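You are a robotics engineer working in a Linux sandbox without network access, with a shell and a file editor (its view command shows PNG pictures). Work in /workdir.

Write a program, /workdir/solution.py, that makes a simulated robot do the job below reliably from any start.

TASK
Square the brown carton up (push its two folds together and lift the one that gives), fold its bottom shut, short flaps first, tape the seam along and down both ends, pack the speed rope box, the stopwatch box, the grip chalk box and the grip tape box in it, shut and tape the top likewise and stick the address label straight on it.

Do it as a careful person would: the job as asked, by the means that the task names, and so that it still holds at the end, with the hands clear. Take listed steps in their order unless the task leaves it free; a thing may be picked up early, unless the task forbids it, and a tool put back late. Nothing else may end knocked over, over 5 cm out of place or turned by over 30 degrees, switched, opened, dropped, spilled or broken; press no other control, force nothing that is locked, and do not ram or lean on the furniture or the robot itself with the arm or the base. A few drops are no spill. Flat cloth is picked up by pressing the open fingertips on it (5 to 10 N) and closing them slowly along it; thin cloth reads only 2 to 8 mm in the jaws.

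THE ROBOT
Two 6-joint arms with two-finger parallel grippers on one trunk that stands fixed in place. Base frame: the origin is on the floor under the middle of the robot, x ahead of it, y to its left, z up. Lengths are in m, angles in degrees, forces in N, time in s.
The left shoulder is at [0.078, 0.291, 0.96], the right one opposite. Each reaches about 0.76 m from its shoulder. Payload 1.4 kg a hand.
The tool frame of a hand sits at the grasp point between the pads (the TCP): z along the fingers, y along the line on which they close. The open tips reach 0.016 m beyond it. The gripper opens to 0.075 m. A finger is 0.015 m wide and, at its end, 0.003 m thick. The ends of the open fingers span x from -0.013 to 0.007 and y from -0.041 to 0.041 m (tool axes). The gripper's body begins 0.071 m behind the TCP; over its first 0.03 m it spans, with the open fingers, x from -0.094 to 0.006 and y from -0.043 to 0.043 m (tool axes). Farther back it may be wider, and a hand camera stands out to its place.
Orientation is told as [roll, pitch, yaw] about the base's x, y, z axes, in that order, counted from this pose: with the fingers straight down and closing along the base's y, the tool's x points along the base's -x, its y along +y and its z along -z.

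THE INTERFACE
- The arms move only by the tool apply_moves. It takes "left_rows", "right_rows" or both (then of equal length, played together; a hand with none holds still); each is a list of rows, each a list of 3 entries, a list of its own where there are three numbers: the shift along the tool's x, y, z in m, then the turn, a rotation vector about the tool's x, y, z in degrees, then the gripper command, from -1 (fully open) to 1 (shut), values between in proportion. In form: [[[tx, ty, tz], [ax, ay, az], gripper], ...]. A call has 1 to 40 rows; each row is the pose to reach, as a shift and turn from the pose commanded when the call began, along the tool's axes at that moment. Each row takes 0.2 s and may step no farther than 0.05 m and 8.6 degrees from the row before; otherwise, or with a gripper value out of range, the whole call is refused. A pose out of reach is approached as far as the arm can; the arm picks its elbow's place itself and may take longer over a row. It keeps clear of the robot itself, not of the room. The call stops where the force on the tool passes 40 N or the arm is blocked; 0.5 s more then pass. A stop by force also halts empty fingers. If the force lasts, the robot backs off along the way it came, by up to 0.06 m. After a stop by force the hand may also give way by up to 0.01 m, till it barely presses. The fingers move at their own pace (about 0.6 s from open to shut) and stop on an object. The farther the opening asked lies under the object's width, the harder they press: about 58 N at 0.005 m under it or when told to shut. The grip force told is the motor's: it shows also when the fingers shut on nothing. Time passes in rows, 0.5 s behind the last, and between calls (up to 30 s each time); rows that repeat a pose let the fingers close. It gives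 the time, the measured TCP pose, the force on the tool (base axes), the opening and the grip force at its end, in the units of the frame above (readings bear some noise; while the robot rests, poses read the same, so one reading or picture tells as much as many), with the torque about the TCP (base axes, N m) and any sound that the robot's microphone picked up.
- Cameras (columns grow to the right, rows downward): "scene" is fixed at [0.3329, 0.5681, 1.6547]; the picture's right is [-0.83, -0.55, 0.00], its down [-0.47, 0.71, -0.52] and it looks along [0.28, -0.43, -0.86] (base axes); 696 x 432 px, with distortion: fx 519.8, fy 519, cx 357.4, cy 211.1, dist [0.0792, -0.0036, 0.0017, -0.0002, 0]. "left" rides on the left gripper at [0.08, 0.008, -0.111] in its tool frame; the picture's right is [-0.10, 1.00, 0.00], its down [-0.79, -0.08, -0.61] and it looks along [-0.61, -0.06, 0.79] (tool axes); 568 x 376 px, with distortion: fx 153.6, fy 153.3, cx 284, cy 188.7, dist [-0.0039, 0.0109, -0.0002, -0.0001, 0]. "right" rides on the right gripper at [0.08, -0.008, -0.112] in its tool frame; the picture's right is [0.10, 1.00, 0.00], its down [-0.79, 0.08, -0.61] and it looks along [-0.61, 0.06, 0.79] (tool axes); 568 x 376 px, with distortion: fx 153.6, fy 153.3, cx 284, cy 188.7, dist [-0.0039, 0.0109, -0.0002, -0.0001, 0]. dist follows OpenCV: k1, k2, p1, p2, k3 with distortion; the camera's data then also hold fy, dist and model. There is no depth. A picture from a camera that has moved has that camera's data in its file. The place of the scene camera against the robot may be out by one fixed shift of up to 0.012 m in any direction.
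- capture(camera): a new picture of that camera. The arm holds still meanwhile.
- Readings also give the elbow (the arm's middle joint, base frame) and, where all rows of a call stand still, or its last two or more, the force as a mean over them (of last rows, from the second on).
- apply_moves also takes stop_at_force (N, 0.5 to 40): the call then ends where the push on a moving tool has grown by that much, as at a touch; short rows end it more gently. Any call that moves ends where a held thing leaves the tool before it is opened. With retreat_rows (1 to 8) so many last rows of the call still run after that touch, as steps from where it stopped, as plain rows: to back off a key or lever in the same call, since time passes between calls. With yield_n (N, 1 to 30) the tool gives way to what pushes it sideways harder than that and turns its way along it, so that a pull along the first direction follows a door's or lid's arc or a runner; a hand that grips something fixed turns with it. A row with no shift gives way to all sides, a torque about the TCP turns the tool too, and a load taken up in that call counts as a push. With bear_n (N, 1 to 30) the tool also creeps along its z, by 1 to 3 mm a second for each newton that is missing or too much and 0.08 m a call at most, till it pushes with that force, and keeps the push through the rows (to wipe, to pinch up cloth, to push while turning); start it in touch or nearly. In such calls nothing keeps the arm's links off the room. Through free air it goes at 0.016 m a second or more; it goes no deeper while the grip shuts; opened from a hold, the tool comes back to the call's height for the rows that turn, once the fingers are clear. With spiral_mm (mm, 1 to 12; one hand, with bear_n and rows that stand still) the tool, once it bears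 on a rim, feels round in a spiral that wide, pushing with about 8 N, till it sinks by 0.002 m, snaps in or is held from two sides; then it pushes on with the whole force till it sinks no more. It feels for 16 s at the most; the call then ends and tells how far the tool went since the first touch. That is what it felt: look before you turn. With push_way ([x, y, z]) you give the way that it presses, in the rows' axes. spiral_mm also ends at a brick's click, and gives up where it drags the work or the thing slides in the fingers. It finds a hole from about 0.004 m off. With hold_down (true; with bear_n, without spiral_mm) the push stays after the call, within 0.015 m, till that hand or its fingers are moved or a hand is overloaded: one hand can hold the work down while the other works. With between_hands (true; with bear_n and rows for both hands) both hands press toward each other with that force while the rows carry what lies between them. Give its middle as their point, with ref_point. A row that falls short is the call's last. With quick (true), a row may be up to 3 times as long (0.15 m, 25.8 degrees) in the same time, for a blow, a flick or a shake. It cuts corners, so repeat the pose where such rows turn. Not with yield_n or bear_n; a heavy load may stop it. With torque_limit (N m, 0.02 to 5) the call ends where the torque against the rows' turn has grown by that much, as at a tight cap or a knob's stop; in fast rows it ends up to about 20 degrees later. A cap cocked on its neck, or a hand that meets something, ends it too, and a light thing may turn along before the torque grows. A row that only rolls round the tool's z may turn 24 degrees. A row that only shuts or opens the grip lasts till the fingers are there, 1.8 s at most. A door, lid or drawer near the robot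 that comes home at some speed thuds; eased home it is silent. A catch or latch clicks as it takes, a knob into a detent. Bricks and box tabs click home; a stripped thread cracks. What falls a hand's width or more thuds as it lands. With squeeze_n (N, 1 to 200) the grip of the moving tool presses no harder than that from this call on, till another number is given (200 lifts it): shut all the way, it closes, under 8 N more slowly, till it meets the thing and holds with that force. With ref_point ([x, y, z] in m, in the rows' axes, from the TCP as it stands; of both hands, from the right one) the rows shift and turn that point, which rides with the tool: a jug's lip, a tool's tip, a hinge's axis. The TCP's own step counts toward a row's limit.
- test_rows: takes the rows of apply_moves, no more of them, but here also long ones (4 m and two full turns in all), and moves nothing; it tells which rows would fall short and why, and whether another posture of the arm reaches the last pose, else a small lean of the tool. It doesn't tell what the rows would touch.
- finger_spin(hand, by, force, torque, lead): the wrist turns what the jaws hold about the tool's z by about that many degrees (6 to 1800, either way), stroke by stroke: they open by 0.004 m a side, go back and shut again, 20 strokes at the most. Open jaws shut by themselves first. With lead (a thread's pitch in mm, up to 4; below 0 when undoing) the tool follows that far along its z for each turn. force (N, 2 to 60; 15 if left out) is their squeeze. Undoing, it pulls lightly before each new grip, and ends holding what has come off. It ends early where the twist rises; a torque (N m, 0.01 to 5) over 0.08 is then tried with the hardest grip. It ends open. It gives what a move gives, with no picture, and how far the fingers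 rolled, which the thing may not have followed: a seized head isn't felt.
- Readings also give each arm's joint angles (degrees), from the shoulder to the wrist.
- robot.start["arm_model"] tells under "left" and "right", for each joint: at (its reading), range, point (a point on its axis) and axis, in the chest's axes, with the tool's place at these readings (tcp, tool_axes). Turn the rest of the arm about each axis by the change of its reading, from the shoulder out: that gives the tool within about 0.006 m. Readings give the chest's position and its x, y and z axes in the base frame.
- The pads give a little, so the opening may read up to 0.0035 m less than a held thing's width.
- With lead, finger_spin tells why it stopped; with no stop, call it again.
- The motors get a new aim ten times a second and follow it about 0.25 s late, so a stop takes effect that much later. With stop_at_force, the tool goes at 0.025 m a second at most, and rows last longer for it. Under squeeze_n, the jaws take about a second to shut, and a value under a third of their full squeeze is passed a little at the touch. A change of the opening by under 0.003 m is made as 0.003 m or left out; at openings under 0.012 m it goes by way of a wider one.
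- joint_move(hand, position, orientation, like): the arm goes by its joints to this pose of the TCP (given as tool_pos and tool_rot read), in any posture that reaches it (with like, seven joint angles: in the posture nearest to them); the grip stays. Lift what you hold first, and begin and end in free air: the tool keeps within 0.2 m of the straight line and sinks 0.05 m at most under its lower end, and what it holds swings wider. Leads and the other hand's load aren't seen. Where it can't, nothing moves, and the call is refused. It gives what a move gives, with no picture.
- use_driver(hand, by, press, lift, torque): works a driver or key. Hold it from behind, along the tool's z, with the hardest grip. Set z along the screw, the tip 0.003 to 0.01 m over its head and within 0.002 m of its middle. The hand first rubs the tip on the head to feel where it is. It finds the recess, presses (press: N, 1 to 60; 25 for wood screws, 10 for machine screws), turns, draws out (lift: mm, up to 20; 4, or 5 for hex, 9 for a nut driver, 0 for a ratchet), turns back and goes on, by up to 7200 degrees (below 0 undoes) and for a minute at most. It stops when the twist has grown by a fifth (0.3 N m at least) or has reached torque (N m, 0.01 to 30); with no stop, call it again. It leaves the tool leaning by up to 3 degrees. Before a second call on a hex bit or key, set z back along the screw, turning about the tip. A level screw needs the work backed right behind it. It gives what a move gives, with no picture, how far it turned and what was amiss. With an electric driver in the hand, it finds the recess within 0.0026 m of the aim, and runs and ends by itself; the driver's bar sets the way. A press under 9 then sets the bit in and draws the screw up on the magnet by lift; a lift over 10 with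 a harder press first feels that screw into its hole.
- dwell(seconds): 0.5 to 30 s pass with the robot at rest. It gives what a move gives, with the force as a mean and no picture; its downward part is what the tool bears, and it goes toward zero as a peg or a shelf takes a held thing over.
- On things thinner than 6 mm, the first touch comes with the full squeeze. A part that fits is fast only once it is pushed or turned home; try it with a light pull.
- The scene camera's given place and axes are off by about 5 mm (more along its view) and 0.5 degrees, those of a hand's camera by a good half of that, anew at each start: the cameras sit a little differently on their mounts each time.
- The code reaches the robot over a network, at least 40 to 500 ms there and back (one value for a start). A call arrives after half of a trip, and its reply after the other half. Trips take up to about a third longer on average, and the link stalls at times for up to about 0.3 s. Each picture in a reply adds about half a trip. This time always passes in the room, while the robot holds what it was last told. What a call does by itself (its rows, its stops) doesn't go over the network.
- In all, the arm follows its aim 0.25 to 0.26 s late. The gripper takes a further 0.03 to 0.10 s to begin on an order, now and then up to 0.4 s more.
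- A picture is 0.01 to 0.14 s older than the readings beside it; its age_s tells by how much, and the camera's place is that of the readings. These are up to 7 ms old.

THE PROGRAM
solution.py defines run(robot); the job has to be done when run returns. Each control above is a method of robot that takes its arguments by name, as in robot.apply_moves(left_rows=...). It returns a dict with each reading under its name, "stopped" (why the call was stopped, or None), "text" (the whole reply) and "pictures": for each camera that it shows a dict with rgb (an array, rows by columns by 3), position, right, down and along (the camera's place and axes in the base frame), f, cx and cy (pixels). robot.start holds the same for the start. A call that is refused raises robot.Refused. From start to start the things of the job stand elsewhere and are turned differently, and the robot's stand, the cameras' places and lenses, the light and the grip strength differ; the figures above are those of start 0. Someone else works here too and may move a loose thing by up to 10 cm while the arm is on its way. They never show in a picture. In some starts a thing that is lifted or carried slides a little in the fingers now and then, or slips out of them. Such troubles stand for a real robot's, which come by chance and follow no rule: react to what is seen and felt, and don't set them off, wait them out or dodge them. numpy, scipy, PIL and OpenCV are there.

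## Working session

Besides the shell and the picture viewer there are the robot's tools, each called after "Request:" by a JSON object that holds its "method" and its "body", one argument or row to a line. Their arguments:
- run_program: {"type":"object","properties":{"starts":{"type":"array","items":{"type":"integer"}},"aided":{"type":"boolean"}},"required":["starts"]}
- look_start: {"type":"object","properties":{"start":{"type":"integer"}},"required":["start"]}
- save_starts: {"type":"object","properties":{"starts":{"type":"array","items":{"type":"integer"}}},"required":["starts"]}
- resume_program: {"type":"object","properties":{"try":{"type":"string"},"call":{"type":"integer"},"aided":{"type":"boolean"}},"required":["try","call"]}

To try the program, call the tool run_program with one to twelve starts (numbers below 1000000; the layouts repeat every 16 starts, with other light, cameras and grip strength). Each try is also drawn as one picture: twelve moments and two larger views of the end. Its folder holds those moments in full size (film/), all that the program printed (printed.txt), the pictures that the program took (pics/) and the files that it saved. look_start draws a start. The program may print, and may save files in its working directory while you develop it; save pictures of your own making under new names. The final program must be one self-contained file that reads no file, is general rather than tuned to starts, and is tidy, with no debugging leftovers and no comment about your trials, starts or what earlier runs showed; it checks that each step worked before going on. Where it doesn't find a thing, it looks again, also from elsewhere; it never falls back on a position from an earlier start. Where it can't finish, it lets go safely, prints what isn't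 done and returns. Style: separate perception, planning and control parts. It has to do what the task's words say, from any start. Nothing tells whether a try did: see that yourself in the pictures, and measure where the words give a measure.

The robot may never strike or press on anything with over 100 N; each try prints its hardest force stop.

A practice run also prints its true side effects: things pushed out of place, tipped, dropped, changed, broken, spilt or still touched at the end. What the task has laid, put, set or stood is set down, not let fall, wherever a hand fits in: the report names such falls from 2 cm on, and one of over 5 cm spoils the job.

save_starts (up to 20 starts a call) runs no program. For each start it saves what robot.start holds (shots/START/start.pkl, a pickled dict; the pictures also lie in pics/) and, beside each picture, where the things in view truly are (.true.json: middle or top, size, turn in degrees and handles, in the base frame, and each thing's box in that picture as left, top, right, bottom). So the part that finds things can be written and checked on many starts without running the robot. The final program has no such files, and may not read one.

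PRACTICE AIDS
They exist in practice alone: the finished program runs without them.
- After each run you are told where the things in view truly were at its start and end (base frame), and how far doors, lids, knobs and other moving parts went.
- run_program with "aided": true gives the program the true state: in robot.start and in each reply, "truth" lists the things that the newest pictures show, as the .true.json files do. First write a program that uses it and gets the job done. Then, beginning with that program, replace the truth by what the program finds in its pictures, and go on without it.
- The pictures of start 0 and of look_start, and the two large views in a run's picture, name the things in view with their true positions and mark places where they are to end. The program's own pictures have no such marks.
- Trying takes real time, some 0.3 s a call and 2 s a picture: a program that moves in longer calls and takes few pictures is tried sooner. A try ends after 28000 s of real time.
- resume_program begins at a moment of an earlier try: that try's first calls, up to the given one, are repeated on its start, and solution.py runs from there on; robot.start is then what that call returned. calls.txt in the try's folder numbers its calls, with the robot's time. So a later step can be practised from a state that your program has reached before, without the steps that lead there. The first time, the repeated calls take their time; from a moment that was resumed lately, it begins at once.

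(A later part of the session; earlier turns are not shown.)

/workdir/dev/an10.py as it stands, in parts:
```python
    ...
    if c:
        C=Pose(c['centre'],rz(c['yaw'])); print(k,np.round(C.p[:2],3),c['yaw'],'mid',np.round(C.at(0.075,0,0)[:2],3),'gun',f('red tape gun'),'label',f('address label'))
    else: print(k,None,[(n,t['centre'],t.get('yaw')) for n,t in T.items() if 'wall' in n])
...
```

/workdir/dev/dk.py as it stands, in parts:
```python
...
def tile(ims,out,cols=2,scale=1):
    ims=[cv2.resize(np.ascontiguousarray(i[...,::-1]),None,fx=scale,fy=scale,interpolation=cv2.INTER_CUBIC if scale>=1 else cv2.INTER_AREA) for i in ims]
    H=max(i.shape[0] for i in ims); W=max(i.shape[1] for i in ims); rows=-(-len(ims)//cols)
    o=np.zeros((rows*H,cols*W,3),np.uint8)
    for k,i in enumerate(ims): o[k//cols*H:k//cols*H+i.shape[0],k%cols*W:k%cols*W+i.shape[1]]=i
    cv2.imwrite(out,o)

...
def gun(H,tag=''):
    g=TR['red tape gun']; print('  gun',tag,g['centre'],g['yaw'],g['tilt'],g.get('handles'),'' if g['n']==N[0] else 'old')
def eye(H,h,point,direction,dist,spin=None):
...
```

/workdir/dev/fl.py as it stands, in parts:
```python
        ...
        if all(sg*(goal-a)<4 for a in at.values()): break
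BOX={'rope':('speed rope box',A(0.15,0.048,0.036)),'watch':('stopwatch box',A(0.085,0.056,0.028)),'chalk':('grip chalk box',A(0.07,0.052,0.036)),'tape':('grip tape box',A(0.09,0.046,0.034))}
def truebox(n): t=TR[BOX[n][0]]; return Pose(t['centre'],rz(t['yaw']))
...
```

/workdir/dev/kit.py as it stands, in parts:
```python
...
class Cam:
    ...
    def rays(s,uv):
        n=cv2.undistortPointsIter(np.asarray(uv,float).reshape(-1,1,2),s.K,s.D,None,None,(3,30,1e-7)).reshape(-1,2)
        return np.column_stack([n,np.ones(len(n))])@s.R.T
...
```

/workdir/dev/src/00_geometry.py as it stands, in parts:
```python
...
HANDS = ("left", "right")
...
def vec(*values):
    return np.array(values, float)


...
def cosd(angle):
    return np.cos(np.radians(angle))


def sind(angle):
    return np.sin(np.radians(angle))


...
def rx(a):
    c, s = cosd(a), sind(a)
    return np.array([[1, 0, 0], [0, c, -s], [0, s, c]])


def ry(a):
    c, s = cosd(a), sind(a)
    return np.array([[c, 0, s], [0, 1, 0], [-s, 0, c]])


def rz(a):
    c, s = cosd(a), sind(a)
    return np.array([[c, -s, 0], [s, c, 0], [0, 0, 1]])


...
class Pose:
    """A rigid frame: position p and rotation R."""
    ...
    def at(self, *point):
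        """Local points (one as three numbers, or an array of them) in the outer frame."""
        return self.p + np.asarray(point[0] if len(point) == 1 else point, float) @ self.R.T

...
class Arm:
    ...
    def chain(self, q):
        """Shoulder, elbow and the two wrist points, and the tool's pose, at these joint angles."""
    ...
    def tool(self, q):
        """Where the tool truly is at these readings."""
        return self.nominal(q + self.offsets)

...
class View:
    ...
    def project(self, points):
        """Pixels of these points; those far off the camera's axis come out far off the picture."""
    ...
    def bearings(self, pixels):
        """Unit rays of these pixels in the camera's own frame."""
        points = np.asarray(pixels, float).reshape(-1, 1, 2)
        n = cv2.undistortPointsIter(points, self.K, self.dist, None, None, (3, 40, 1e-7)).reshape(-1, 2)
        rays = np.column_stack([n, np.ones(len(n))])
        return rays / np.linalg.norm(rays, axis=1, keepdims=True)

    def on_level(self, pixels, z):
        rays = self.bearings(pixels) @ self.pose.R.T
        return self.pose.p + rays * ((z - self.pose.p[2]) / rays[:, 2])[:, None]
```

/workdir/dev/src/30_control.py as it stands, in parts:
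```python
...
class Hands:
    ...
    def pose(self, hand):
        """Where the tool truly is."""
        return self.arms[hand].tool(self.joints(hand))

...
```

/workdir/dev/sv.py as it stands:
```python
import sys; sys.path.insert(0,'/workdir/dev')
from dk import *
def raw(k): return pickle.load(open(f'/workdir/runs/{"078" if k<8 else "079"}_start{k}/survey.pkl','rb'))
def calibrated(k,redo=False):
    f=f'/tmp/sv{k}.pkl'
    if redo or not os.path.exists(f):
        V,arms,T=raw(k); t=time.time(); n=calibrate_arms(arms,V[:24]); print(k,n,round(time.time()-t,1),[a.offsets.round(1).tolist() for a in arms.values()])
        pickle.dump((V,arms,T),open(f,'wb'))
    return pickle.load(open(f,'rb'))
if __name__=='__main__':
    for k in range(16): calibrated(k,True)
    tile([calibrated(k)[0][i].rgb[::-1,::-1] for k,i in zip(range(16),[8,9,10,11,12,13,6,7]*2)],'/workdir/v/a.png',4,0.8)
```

```bash
cd /workdir; cat > dev/src/05_models.py <<'E'


# =====================================================================================
# Models: the shapes of the things, and of the robot among them
# =====================================================================================

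TABLE, MAT = 0.72, 0.722
MAT_SIZE = vec(0.30, 0.42, 0.002)
CORNERS = np.array([(x, y, z) for x in (-1, 1) for y in (-1, 1) for z in (-1, 1)], float)
EDGES = np.array([(a, b) for b in range(8) for a in range(b) if abs(CORNERS[a] - CORNERS[b]).sum() == 2])


class Block:
    """A cuboid of one material."""

    def __init__(self, pose, size, material=None):
        self.pose, self.half, self.material = pose, np.asarray(size, float) / 2, material

    def corners(self):
        return self.pose.at(CORNERS * self.half)

    def lines(self):
        return self.corners()[EDGES]

    def inner_points(self, step):
        counts = np.maximum(1, np.round(2 * self.half / step)).astype(int)
        grid = np.meshgrid(*[(2 * np.arange(n) + 1) / n - 1 for n in counts])
        return self.pose.at(np.stack(grid, -1).reshape(-1, 3) * self.half)


class Disc(Block):
    """A cylinder about its z axis."""

    RIM = np.array([(cosd(a), sind(a), 1) for a in range(0, 361, 20)])

    def lines(self):
        rim = self.pose.at(self.RIM * self.half)
        return np.stack([rim[:-1], rim[1:]], 1)

    def inner_points(self, step):
        points = super().inner_points(step)
        return points[np.linalg.norm(self.pose.local(points)[:, :2], axis=1) < self.half[0]]


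class Blocks:
    """Many blocks, arranged for measuring distances and casting rays."""

    def __init__(self, blocks):
        self.R = np.array([b.pose.R for b in blocks]).reshape(-1, 3, 3)
        self.p = np.array([b.pose.p for b in blocks]).reshape(-1, 1, 3)
        self.half = np.array([b.half for b in blocks]).reshape(-1, 1, 3)
        self.round = np.array([isinstance(b, Disc) for b in blocks], bool)

    def distances(self, points):
        """From each block (rows) to each point (columns); negative inside."""
        local = (points - self.p) @ self.R
        local[self.round, :, 0] = np.linalg.norm(local[self.round, :, :2], axis=-1)
        local[self.round, :, 1] = 0
        beyond = abs(local) - self.half
        return np.linalg.norm(np.maximum(beyond, 0), axis=-1) + np.minimum(beyond.max(-1), 0)

    def hits(self, origin, rays):
        """How far along each unit ray (columns) each block (rows) begins."""
        o, d = (origin - self.p) @ self.R, rays @ self.R + 1e-12
        near, far = (-np.sign(d) * self.half - o) / d, (np.sign(d) * self.half - o) / d
        for k in np.flatnonzero(self.round):
            a, b = (d[k, :, :2] ** 2).sum(1), d[k, :, :2] @ o[k, 0, :2]
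            square = b * b - a * ((o[k, 0, :2] ** 2).sum() - self.half[k, 0, 0] ** 2)
            root = np.sign(square) * np.sqrt(abs(square))
            near[k, :, :2], far[k, :, :2] = ((-b - root) / a)[:, None], ((-b + root) / a)[:, None]
        near, far = near.max(-1), far.min(-1)
        return np.where((near < far) & (near > 0), near, np.inf)


class Thing:
    """Something with a pose; its blocks follow from that."""

    def __init__(self, pose):
        self.pose = pose

    def but(self, **changes):
        other = copy.copy(self)
        other.__dict__.update(changes)
        return other

    def varied(self, x, y, yaw):
        return self.but(pose=Pose(self.pose.p + (x, y, 0), rz(yaw) @ self.pose.R))


class Mat(Thing):
    def blocks(self):
        return [Block(self.pose, MAT_SIZE, "mat")]


class Box(Thing):
    """One of the goods. Its size is given as it lies: length, width, height."""

    KINDS = {"speed rope box": ("orange", vec(0.15, 0.048, 0.036)), "grip chalk box": ("green", vec(0.07, 0.052, 0.036)),
             "grip tape box": ("purple", vec(0.09, 0.046, 0.034)), "stopwatch box": ("blue", vec(0.085, 0.056, 0.028))}

    def __init__(self, name, pose):
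        super().__init__(pose)
        self.name = name
        self.colour, self.size = self.KINDS[name]

    def blocks(self):
        return [Block(self.pose, self.size, self.colour)]


class Gun(Thing):
    """The tape gun: x from the handle toward the roller, z along the axis of its roll."""

    HEIGHT = TABLE + 0.029
    ROLLER, CENTRE_OF_MASS, WEIGHT = vec(0.141, -0.05, 0), vec(0.02, 0, -0.005), 4.5
    PARTS = [(Block, (-0.091, -0.017, -0.006), (0.122, 0.022, 0.034), "red"),
             (Disc, (0.038, 0.009, -0.003), (0.104, 0.104, 0.048), "tape"),
             (Disc, (0.038, 0.009, -0.002), (0.07, 0.07, 0.048), "red"),
             (Disc, (0.141, -0.05, -0.003), (0.024, 0.024, 0.05), "dark")]

    def blocks(self):
        return [kind(self.pose @ Pose(place), size, material) for kind, place, size, material in self.PARTS]


class Label(Thing):
    """The address label: x along its long side."""

    SIZE = vec(0.085, 0.06, 0.0004)

    def blocks(self):
        return [Block(self.pose, self.SIZE, "white")]


class Feeder(Thing):
    """The label feeder: x points away from the side on which the label stands out."""

    SIZE = vec(0.118, 0.12, 0.075)

    def label(self):
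        return Label(self.pose @ Pose((-0.04, 0, self.SIZE[2] / 2)))

    def blocks(self):
        return [Block(self.pose, self.SIZE, "dark")]


class Carton(Thing):
    """The carton, seen from the middle of its walls: x along the long walls, z toward the end that is worked on.

    Walls and flaps count 0 (+x, short), 1 (+y, long), 2 (-x, short), 3 (-y, long). `shear` is the angle between the
    walls (90: square); a flap's angle is 0 in line with its wall and 90 when shut."""

    LENGTH, WIDTH, FLAP, BOARD = 0.202, 0.152, 0.075, 0.0037
    HINGE = (0.044, 0.048, 0.044, 0.048)
    WEIGHT = 0.9

    def __init__(self, pose, shear=90.0, upper=(0, 0, 0, 0), lower=(0, 0, 0, 0)):
        super().__init__(pose)
        self.shear, self.upper, self.lower = shear, tuple(upper), tuple(lower)

    def hinge(self, wall):
        """The frame of an upper flap's hinge: x along it, y inward, z up the wall."""
        across = vec(cosd(self.shear), sind(self.shear), 0)
        middle = [X * self.LENGTH, across * self.WIDTH, -X * self.LENGTH, -across * self.WIDTH][wall] / 2
        return self.pose @ Pose(middle + Z * self.HINGE[wall], rz([self.shear, 180, 180 + self.shear, 0][wall]))

    def span(self, wall):
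        return self.LENGTH if wall % 2 else self.WIDTH

    def flap(self, wall, angle, end=1):
        turned = Pose(Z * self.HINGE[wall] * (end - 1), ry(90 - 90 * end) @ rx(-angle))
        return Block(self.hinge(wall) @ turned @ Pose(Z * self.FLAP / 2), (self.span(wall) - 0.008, self.BOARD, self.FLAP), "card")

    def blocks(self):
        walls = [Block(self.hinge(k) @ Pose(-Z * self.HINGE[k]), (self.span(k), self.BOARD, 2 * self.HINGE[k]), "card")
                 for k in range(4)]
        return (walls + [self.flap(k, angle) for k, angle in enumerate(self.upper)]
                + [self.flap(k, angle, -1) for k, angle in enumerate(self.lower)])


def hand_balls(opening):
    """Centres (in the tool's frame) and radii of balls that cover a hand, from its fingertips back."""
    o = opening / 2
    fingers = [(0, o + 0.001, 0.012, 0.005), (-0.004, o + 0.003, 0.0, 0.009), (-0.01, o + 0.005, -0.018, 0.013),
               (-0.008, o + 0.009, -0.04, 0.014), (-0.03, o + 0.009, -0.04, 0.014), (-0.01, o + 0.013, -0.062, 0.015),
               (-0.052, o + 0.013, -0.062, 0.015)]
    body = [(x, y, -0.087, 0.018) for x in (-0.08, -0.044, -0.01) for y in (0.014, 0.043)]
    middle = [(-0.044, 0, -0.125, 0.034), (-0.08, 0, -0.165, 0.032), (0.035, 0, -0.125, 0.015)]
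    balls = np.array(fingers + body + [(0.085, 0.008, -0.122, 0.026)])
    balls = np.vstack([np.stack([balls, balls * (1, -1, 1, 1)], 1).reshape(-1, 4), middle])
    return balls[:, :3], balls[:, 3]


def arm_balls(arm, q, opening):
    """Centres and radii of balls that cover the hand, the forearm and the upper arm at these joint readings."""
    (shoulder, elbow, wrist, cuff), tool = arm.chain(q + arm.offsets)
    centres, radii = hand_balls(opening)
    steps = np.linspace(0, 1, 6)[:, None]
    links = np.vstack([cuff, (cuff + wrist) / 2, wrist + steps * (elbow - wrist), elbow + steps[1:] * (shoulder - elbow)])
    return np.vstack([tool.at(centres), links]), np.r_[radii, [0.042] * 8, [0.05] * 5]


TRUNK = Block(Pose((0, 0, 0.75)), (0.2, 0.53, 0.16))
E
sed -i '1i import copy\n' dev/src/00_geometry.py; head -5 dev/src/00_geometry.py
cat >> dev/dk.py <<'E'

def things(T):
    """models from a truth dict of the start"""
    o={n:Box(n,Pose(T[n]['centre'],rz(T[n]['yaw']))) for n in Box.KINDS if n in T}
    if 'red tape gun' in T: t=T['red tape gun']; o['gun']=Gun(Pose(t['centre'],rz(t['yaw'])))
    if 'address label' in T: t=T['address label']; L=Pose(t['centre'],rz(t['yaw']+90)); o['label']=Label(L); o['feeder']=Feeder(L@Pose((0.04,0,-0.0375)))
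    c=T['C']; F=Pose(c['centre'],rz(c['yaw'])); a=3.4
    o['carton']=Carton(F@Pose((0.076*cosd(a),0,0.076*sind(a)),rx(90)),a)
    return o
def draw(v,blocks,im=None,s=3,col=(255,255,0)):
    if im is None: im=cv2.resize(v.rgb,None,fx=s,fy=s,interpolation=cv2.INTER_CUBIC)
    BB=Blocks(blocks)
    for b in blocks:
        for a,e in b.lines():
            P=a+np.linspace(0,1,max(2,int(np.linalg.norm(e-a)/0.006)))[:,None]*(e-a); d=P-v.pose.p; n=np.linalg.norm(d,axis=1)
            for u in v.project(P)[BB.hits(v.pose.p,d/n[:,None]).min(0)>n-0.001]: cv2.circle(im,(int(round((u[0]+0.5)*s-0.5)),int(round((u[1]+0.5)*s-0.5))),1,col,-1)
    return im
def cut(v,im,points,s=3,pad=12,size=None):
    u=v.project(points); u=u[u[:,0]>-5e3]; h,w=v.rgb.shape[:2]
    x0,y0=np.clip(u.min(0)-pad,0,(w-9,h-9)).astype(int); x1,y1=np.clip(u.max(0)+pad,(x0+8,y0+8),(w,h)).astype(int); im=im[y0*s:y1*s,x0*s:x1*s]
    if size: f=size/max(im.shape[:2]); im=cv2.resize(im,None,fx=f,fy=f,interpolation=cv2.INTER_AREA)
    return im[::-1,::-1] if v.name in HANDS else im
E
cat > dev/b2.py <<'E'
from sv import *
ims=[]
for k,i in ((1,9),(12,13),(9,9),(4,11),(15,10),(0,9)):
    V,arms,T=calibrated(k); o=things(T); B=o['carton'].blocks(); v=V[i]
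    ims.append(cut(v,draw(v,B),np.vstack([b.corners() for b in B]),size=620))
tile(ims,'/workdir/v/a.png',3)
E
python3 dev/b2.py
```

```text
import copy

import cv2
import numpy as np
from scipy.optimize import least_squares
```

View /workdir/v/a.png

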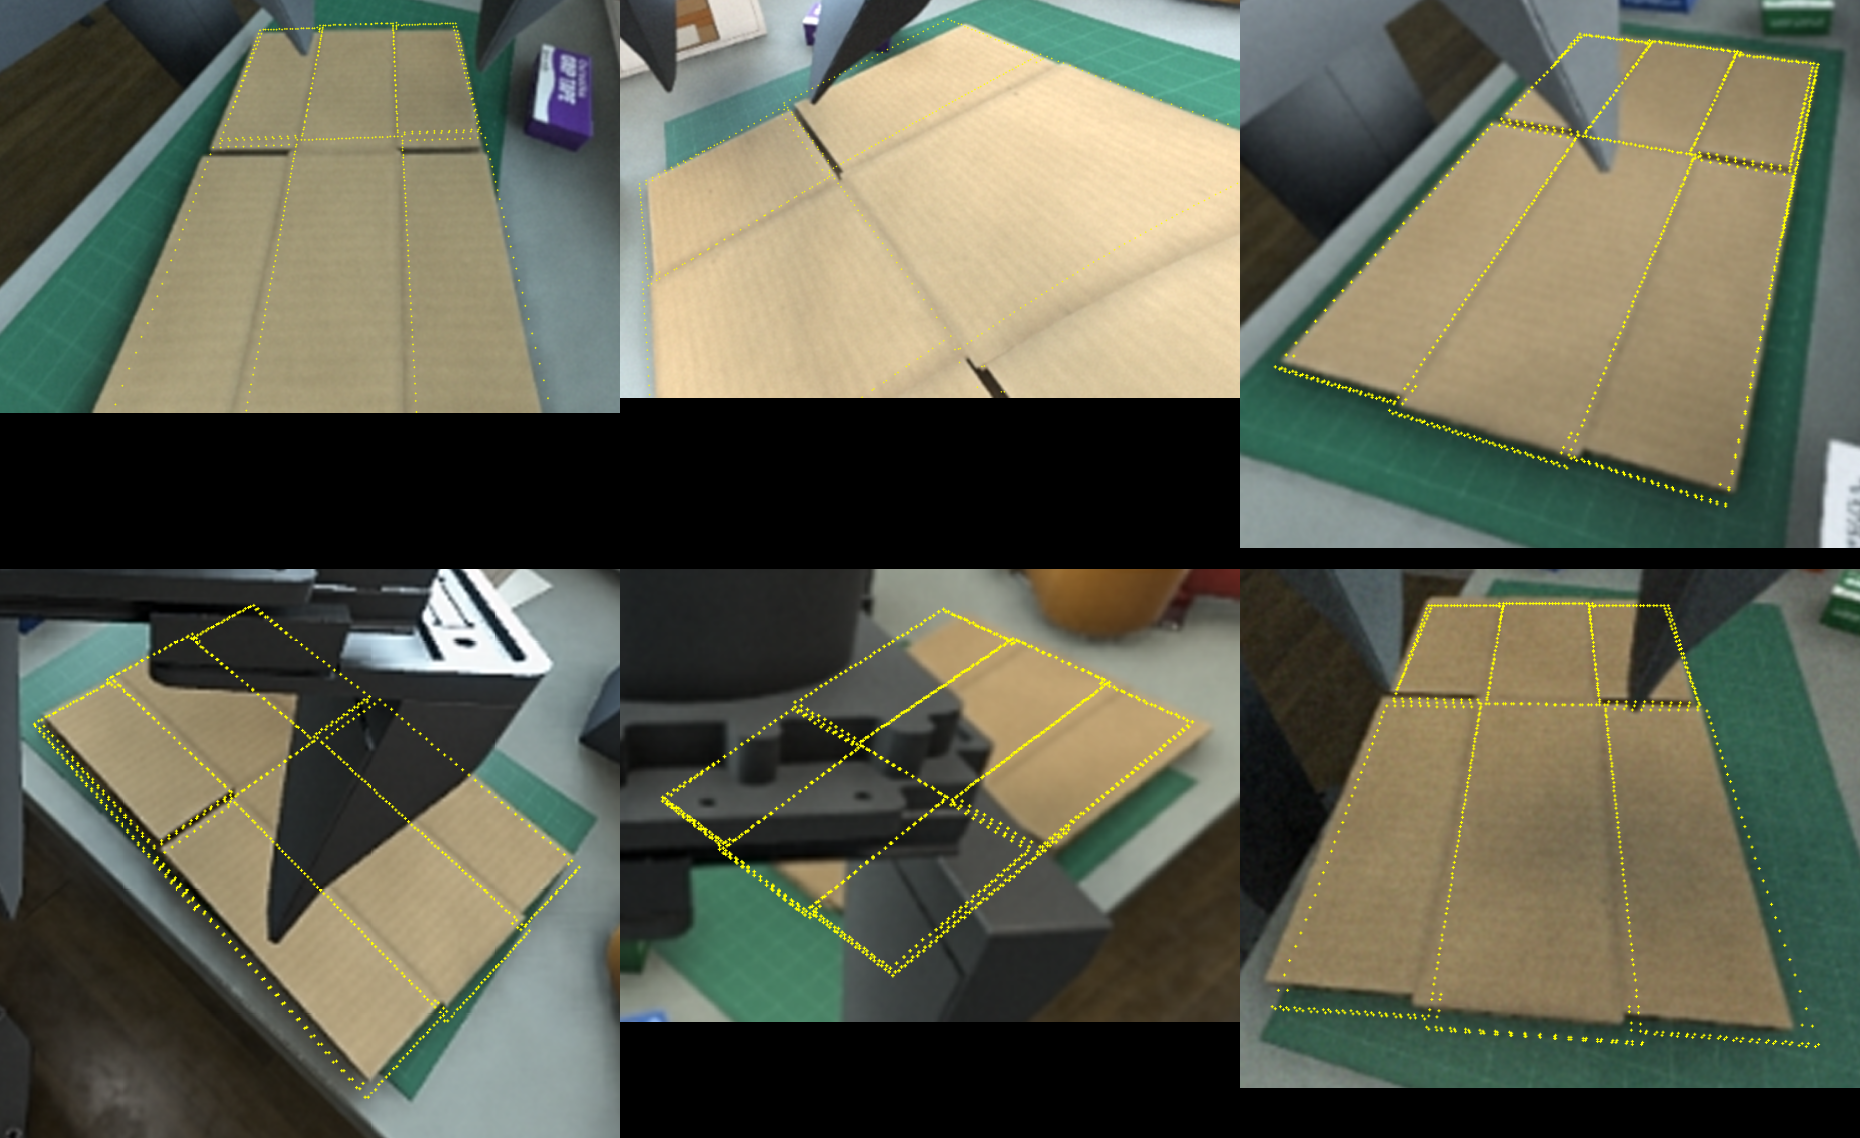

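```bash
cd /workdir; cat >> dev/dk.py <<'E'
def plot(sets,xr,yr,size=600,step=0.5):
    im=np.full((size,size,3),255,np.uint8); f=lambda x,y:(((x-xr[0])/(xr[1]-xr[0])*size),((yr[1]-y)/(yr[1]-yr[0])*size))
    for x in np.arange(np.ceil(xr[0]/step)*step,xr[1],step): u=int(f(x,0)[0]); cv2.line(im,(u,0),(u,size),(215,215,215)); cv2.putText(im,f'{x:.1f}',(u,size-3),0,0.35,(0,0,0))
    for y in np.arange(np.ceil(yr[0]/step)*step,yr[1],step): u=int(f(0,y)[1]); cv2.line(im,(0,u),(size,u),(215,215,215)); cv2.putText(im,f'{y:.1f}',(0,u),0,0.35,(0,0,0))
    for x,y,c in sets:
        u,w=f(np.asarray(x),np.asarray(y)); ok=(u>=0)&(u<size)&(w>=0)&(w<size); im[w[ok].astype(int),u[ok].astype(int)]=c
    return im
E
cat > dev/b3.py <<'E'
from sv import *
rng=np.random.default_rng(0); S={}; 
def chroma(rgb):
    l=np.log(rgb.astype(float)+8); return np.stack([l[...,0]-l[...,1],l[...,2]-l[...,1],l.mean(-1)],-1)
for k in range(16):
    V,arms,T=calibrated(k); o=things(T); B=[b for n,t in o.items() for b in t.blocks()]; BB=Blocks(B); tab={h:[] for h in HANDS}; D=[]
    for v in V[:24]:
        h,w=v.rgb.shape[:2]; px=np.stack(np.meshgrid(np.arange(0,w,3),np.arange(0,h,3)),-1); r=v.bearings(px)@v.pose.R.T
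        d=BB.hits(v.pose.p,r); lab=np.where(np.isfinite(d.min(0)),d.argmin(0),-1); names=np.array([b.material for b in B]+['none'])[lab].reshape(px.shape[:2])
        c=chroma(cv2.blur(v.rgb,(2,2))[::3,::3]); g=v.on_level(px,0.72).reshape(*px.shape[:2],3); free=~v.hidden[::3,::3]
        t=(names=='none')&free&(r[:,2].reshape(free.shape)<0)&(g[...,0]>0.4)&(g[...,0]<0.68)&(abs(g[...,1]+0.05)<0.5); tab[v.name].append(c[t])
        D.append((v,names,c,free,t))
    ref={}
    for h in HANDS:
        t=np.vstack(tab[h]); t=t[(np.hypot(t[:,0],t[:,1])<0.2)&(t[:,2]>4.2)]; ref[h]=np.median(t,0)
    print(k,ref['left'].round(2),ref['right'].round(2))
    for v,names,c,free,t in D:
        c=c-ref[v.name]
        S.setdefault('table',[]).append(c[t][::12])
        for m in set(names.ravel())-{'none'}:
            mask=cv2.erode((names==m).astype(np.uint8),np.ones((3,3),np.uint8))>0
            S.setdefault(m,[]).append(c[mask&free][::(25 if m=='card' else 3 if m in('orange','tape','red','dark') else 1)])
S={m:np.vstack(s) for m,s in S.items()}; pickle.dump(S,open('/tmp/S.pkl','wb'))
col=dict(table=(120,120,120),card=(150,100,0),orange=(255,120,0),green=(0,200,0),purple=(200,0,255),blue=(0,80,255),red=(255,0,0),tape=(220,220,0),dark=(0,0,0),white=(0,255,255))
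order=['table','dark','white','orange','green','purple','blue','red','tape','card']
tile([plot([(S[m][:,0],S[m][:,1],col[m]) for m in order],(-1.6,1.9),(-1.9,1.6),750),plot([(np.hypot(*S[m][:,:2].T),S[m][:,2],col[m]) for m in order],(0,2),(-2.2,0.8),750)],'/workdir/v/a.png',2)
E
python3 dev/b3.py
```

```text
0 [-0.04 -0.09  4.75] [-0.07 -0.05  4.91]
1 [-0.08 -0.03  5.11] [-0.14  0.01  4.92]
2 [-0.07 -0.03  4.75] [-0.02 -0.06  4.74]
3 [-0.09 -0.    5.25] [-0.08 -0.01  4.98]
4 [-0.12  0.04  5.15] [-0.1  -0.01  5.02]
5 [-0.03 -0.05  4.9 ] [-0.04 -0.05  4.73]
6 [-0.1   0.    4.84] [-0.1  0.   4.8]
7 [-0.17  0.05  4.5 ] [-0.09 -0.01  4.75]
8 [-0.02 -0.05  4.78] [-0.06 -0.04  4.8 ]
9 [-0.02 -0.02  4.8 ] [-0.08 -0.01  4.88]
10 [-0.03 -0.03  5.48] [-0.05 -0.03  5.11]
11 [-0.07 -0.02  5.27] [-0.04 -0.03  5.11]
12 [-0.08 -0.02  4.94] [-0.07  0.01  5.18]
13 [-0.06 -0.03  4.73] [-0.14  0.01  4.68]
14 [-0.13  0.06  5.2 ] [-0.11  0.    5.21]
15 [-0.04 -0.07  5.09] [-0.04 -0.06  4.9 ]
```

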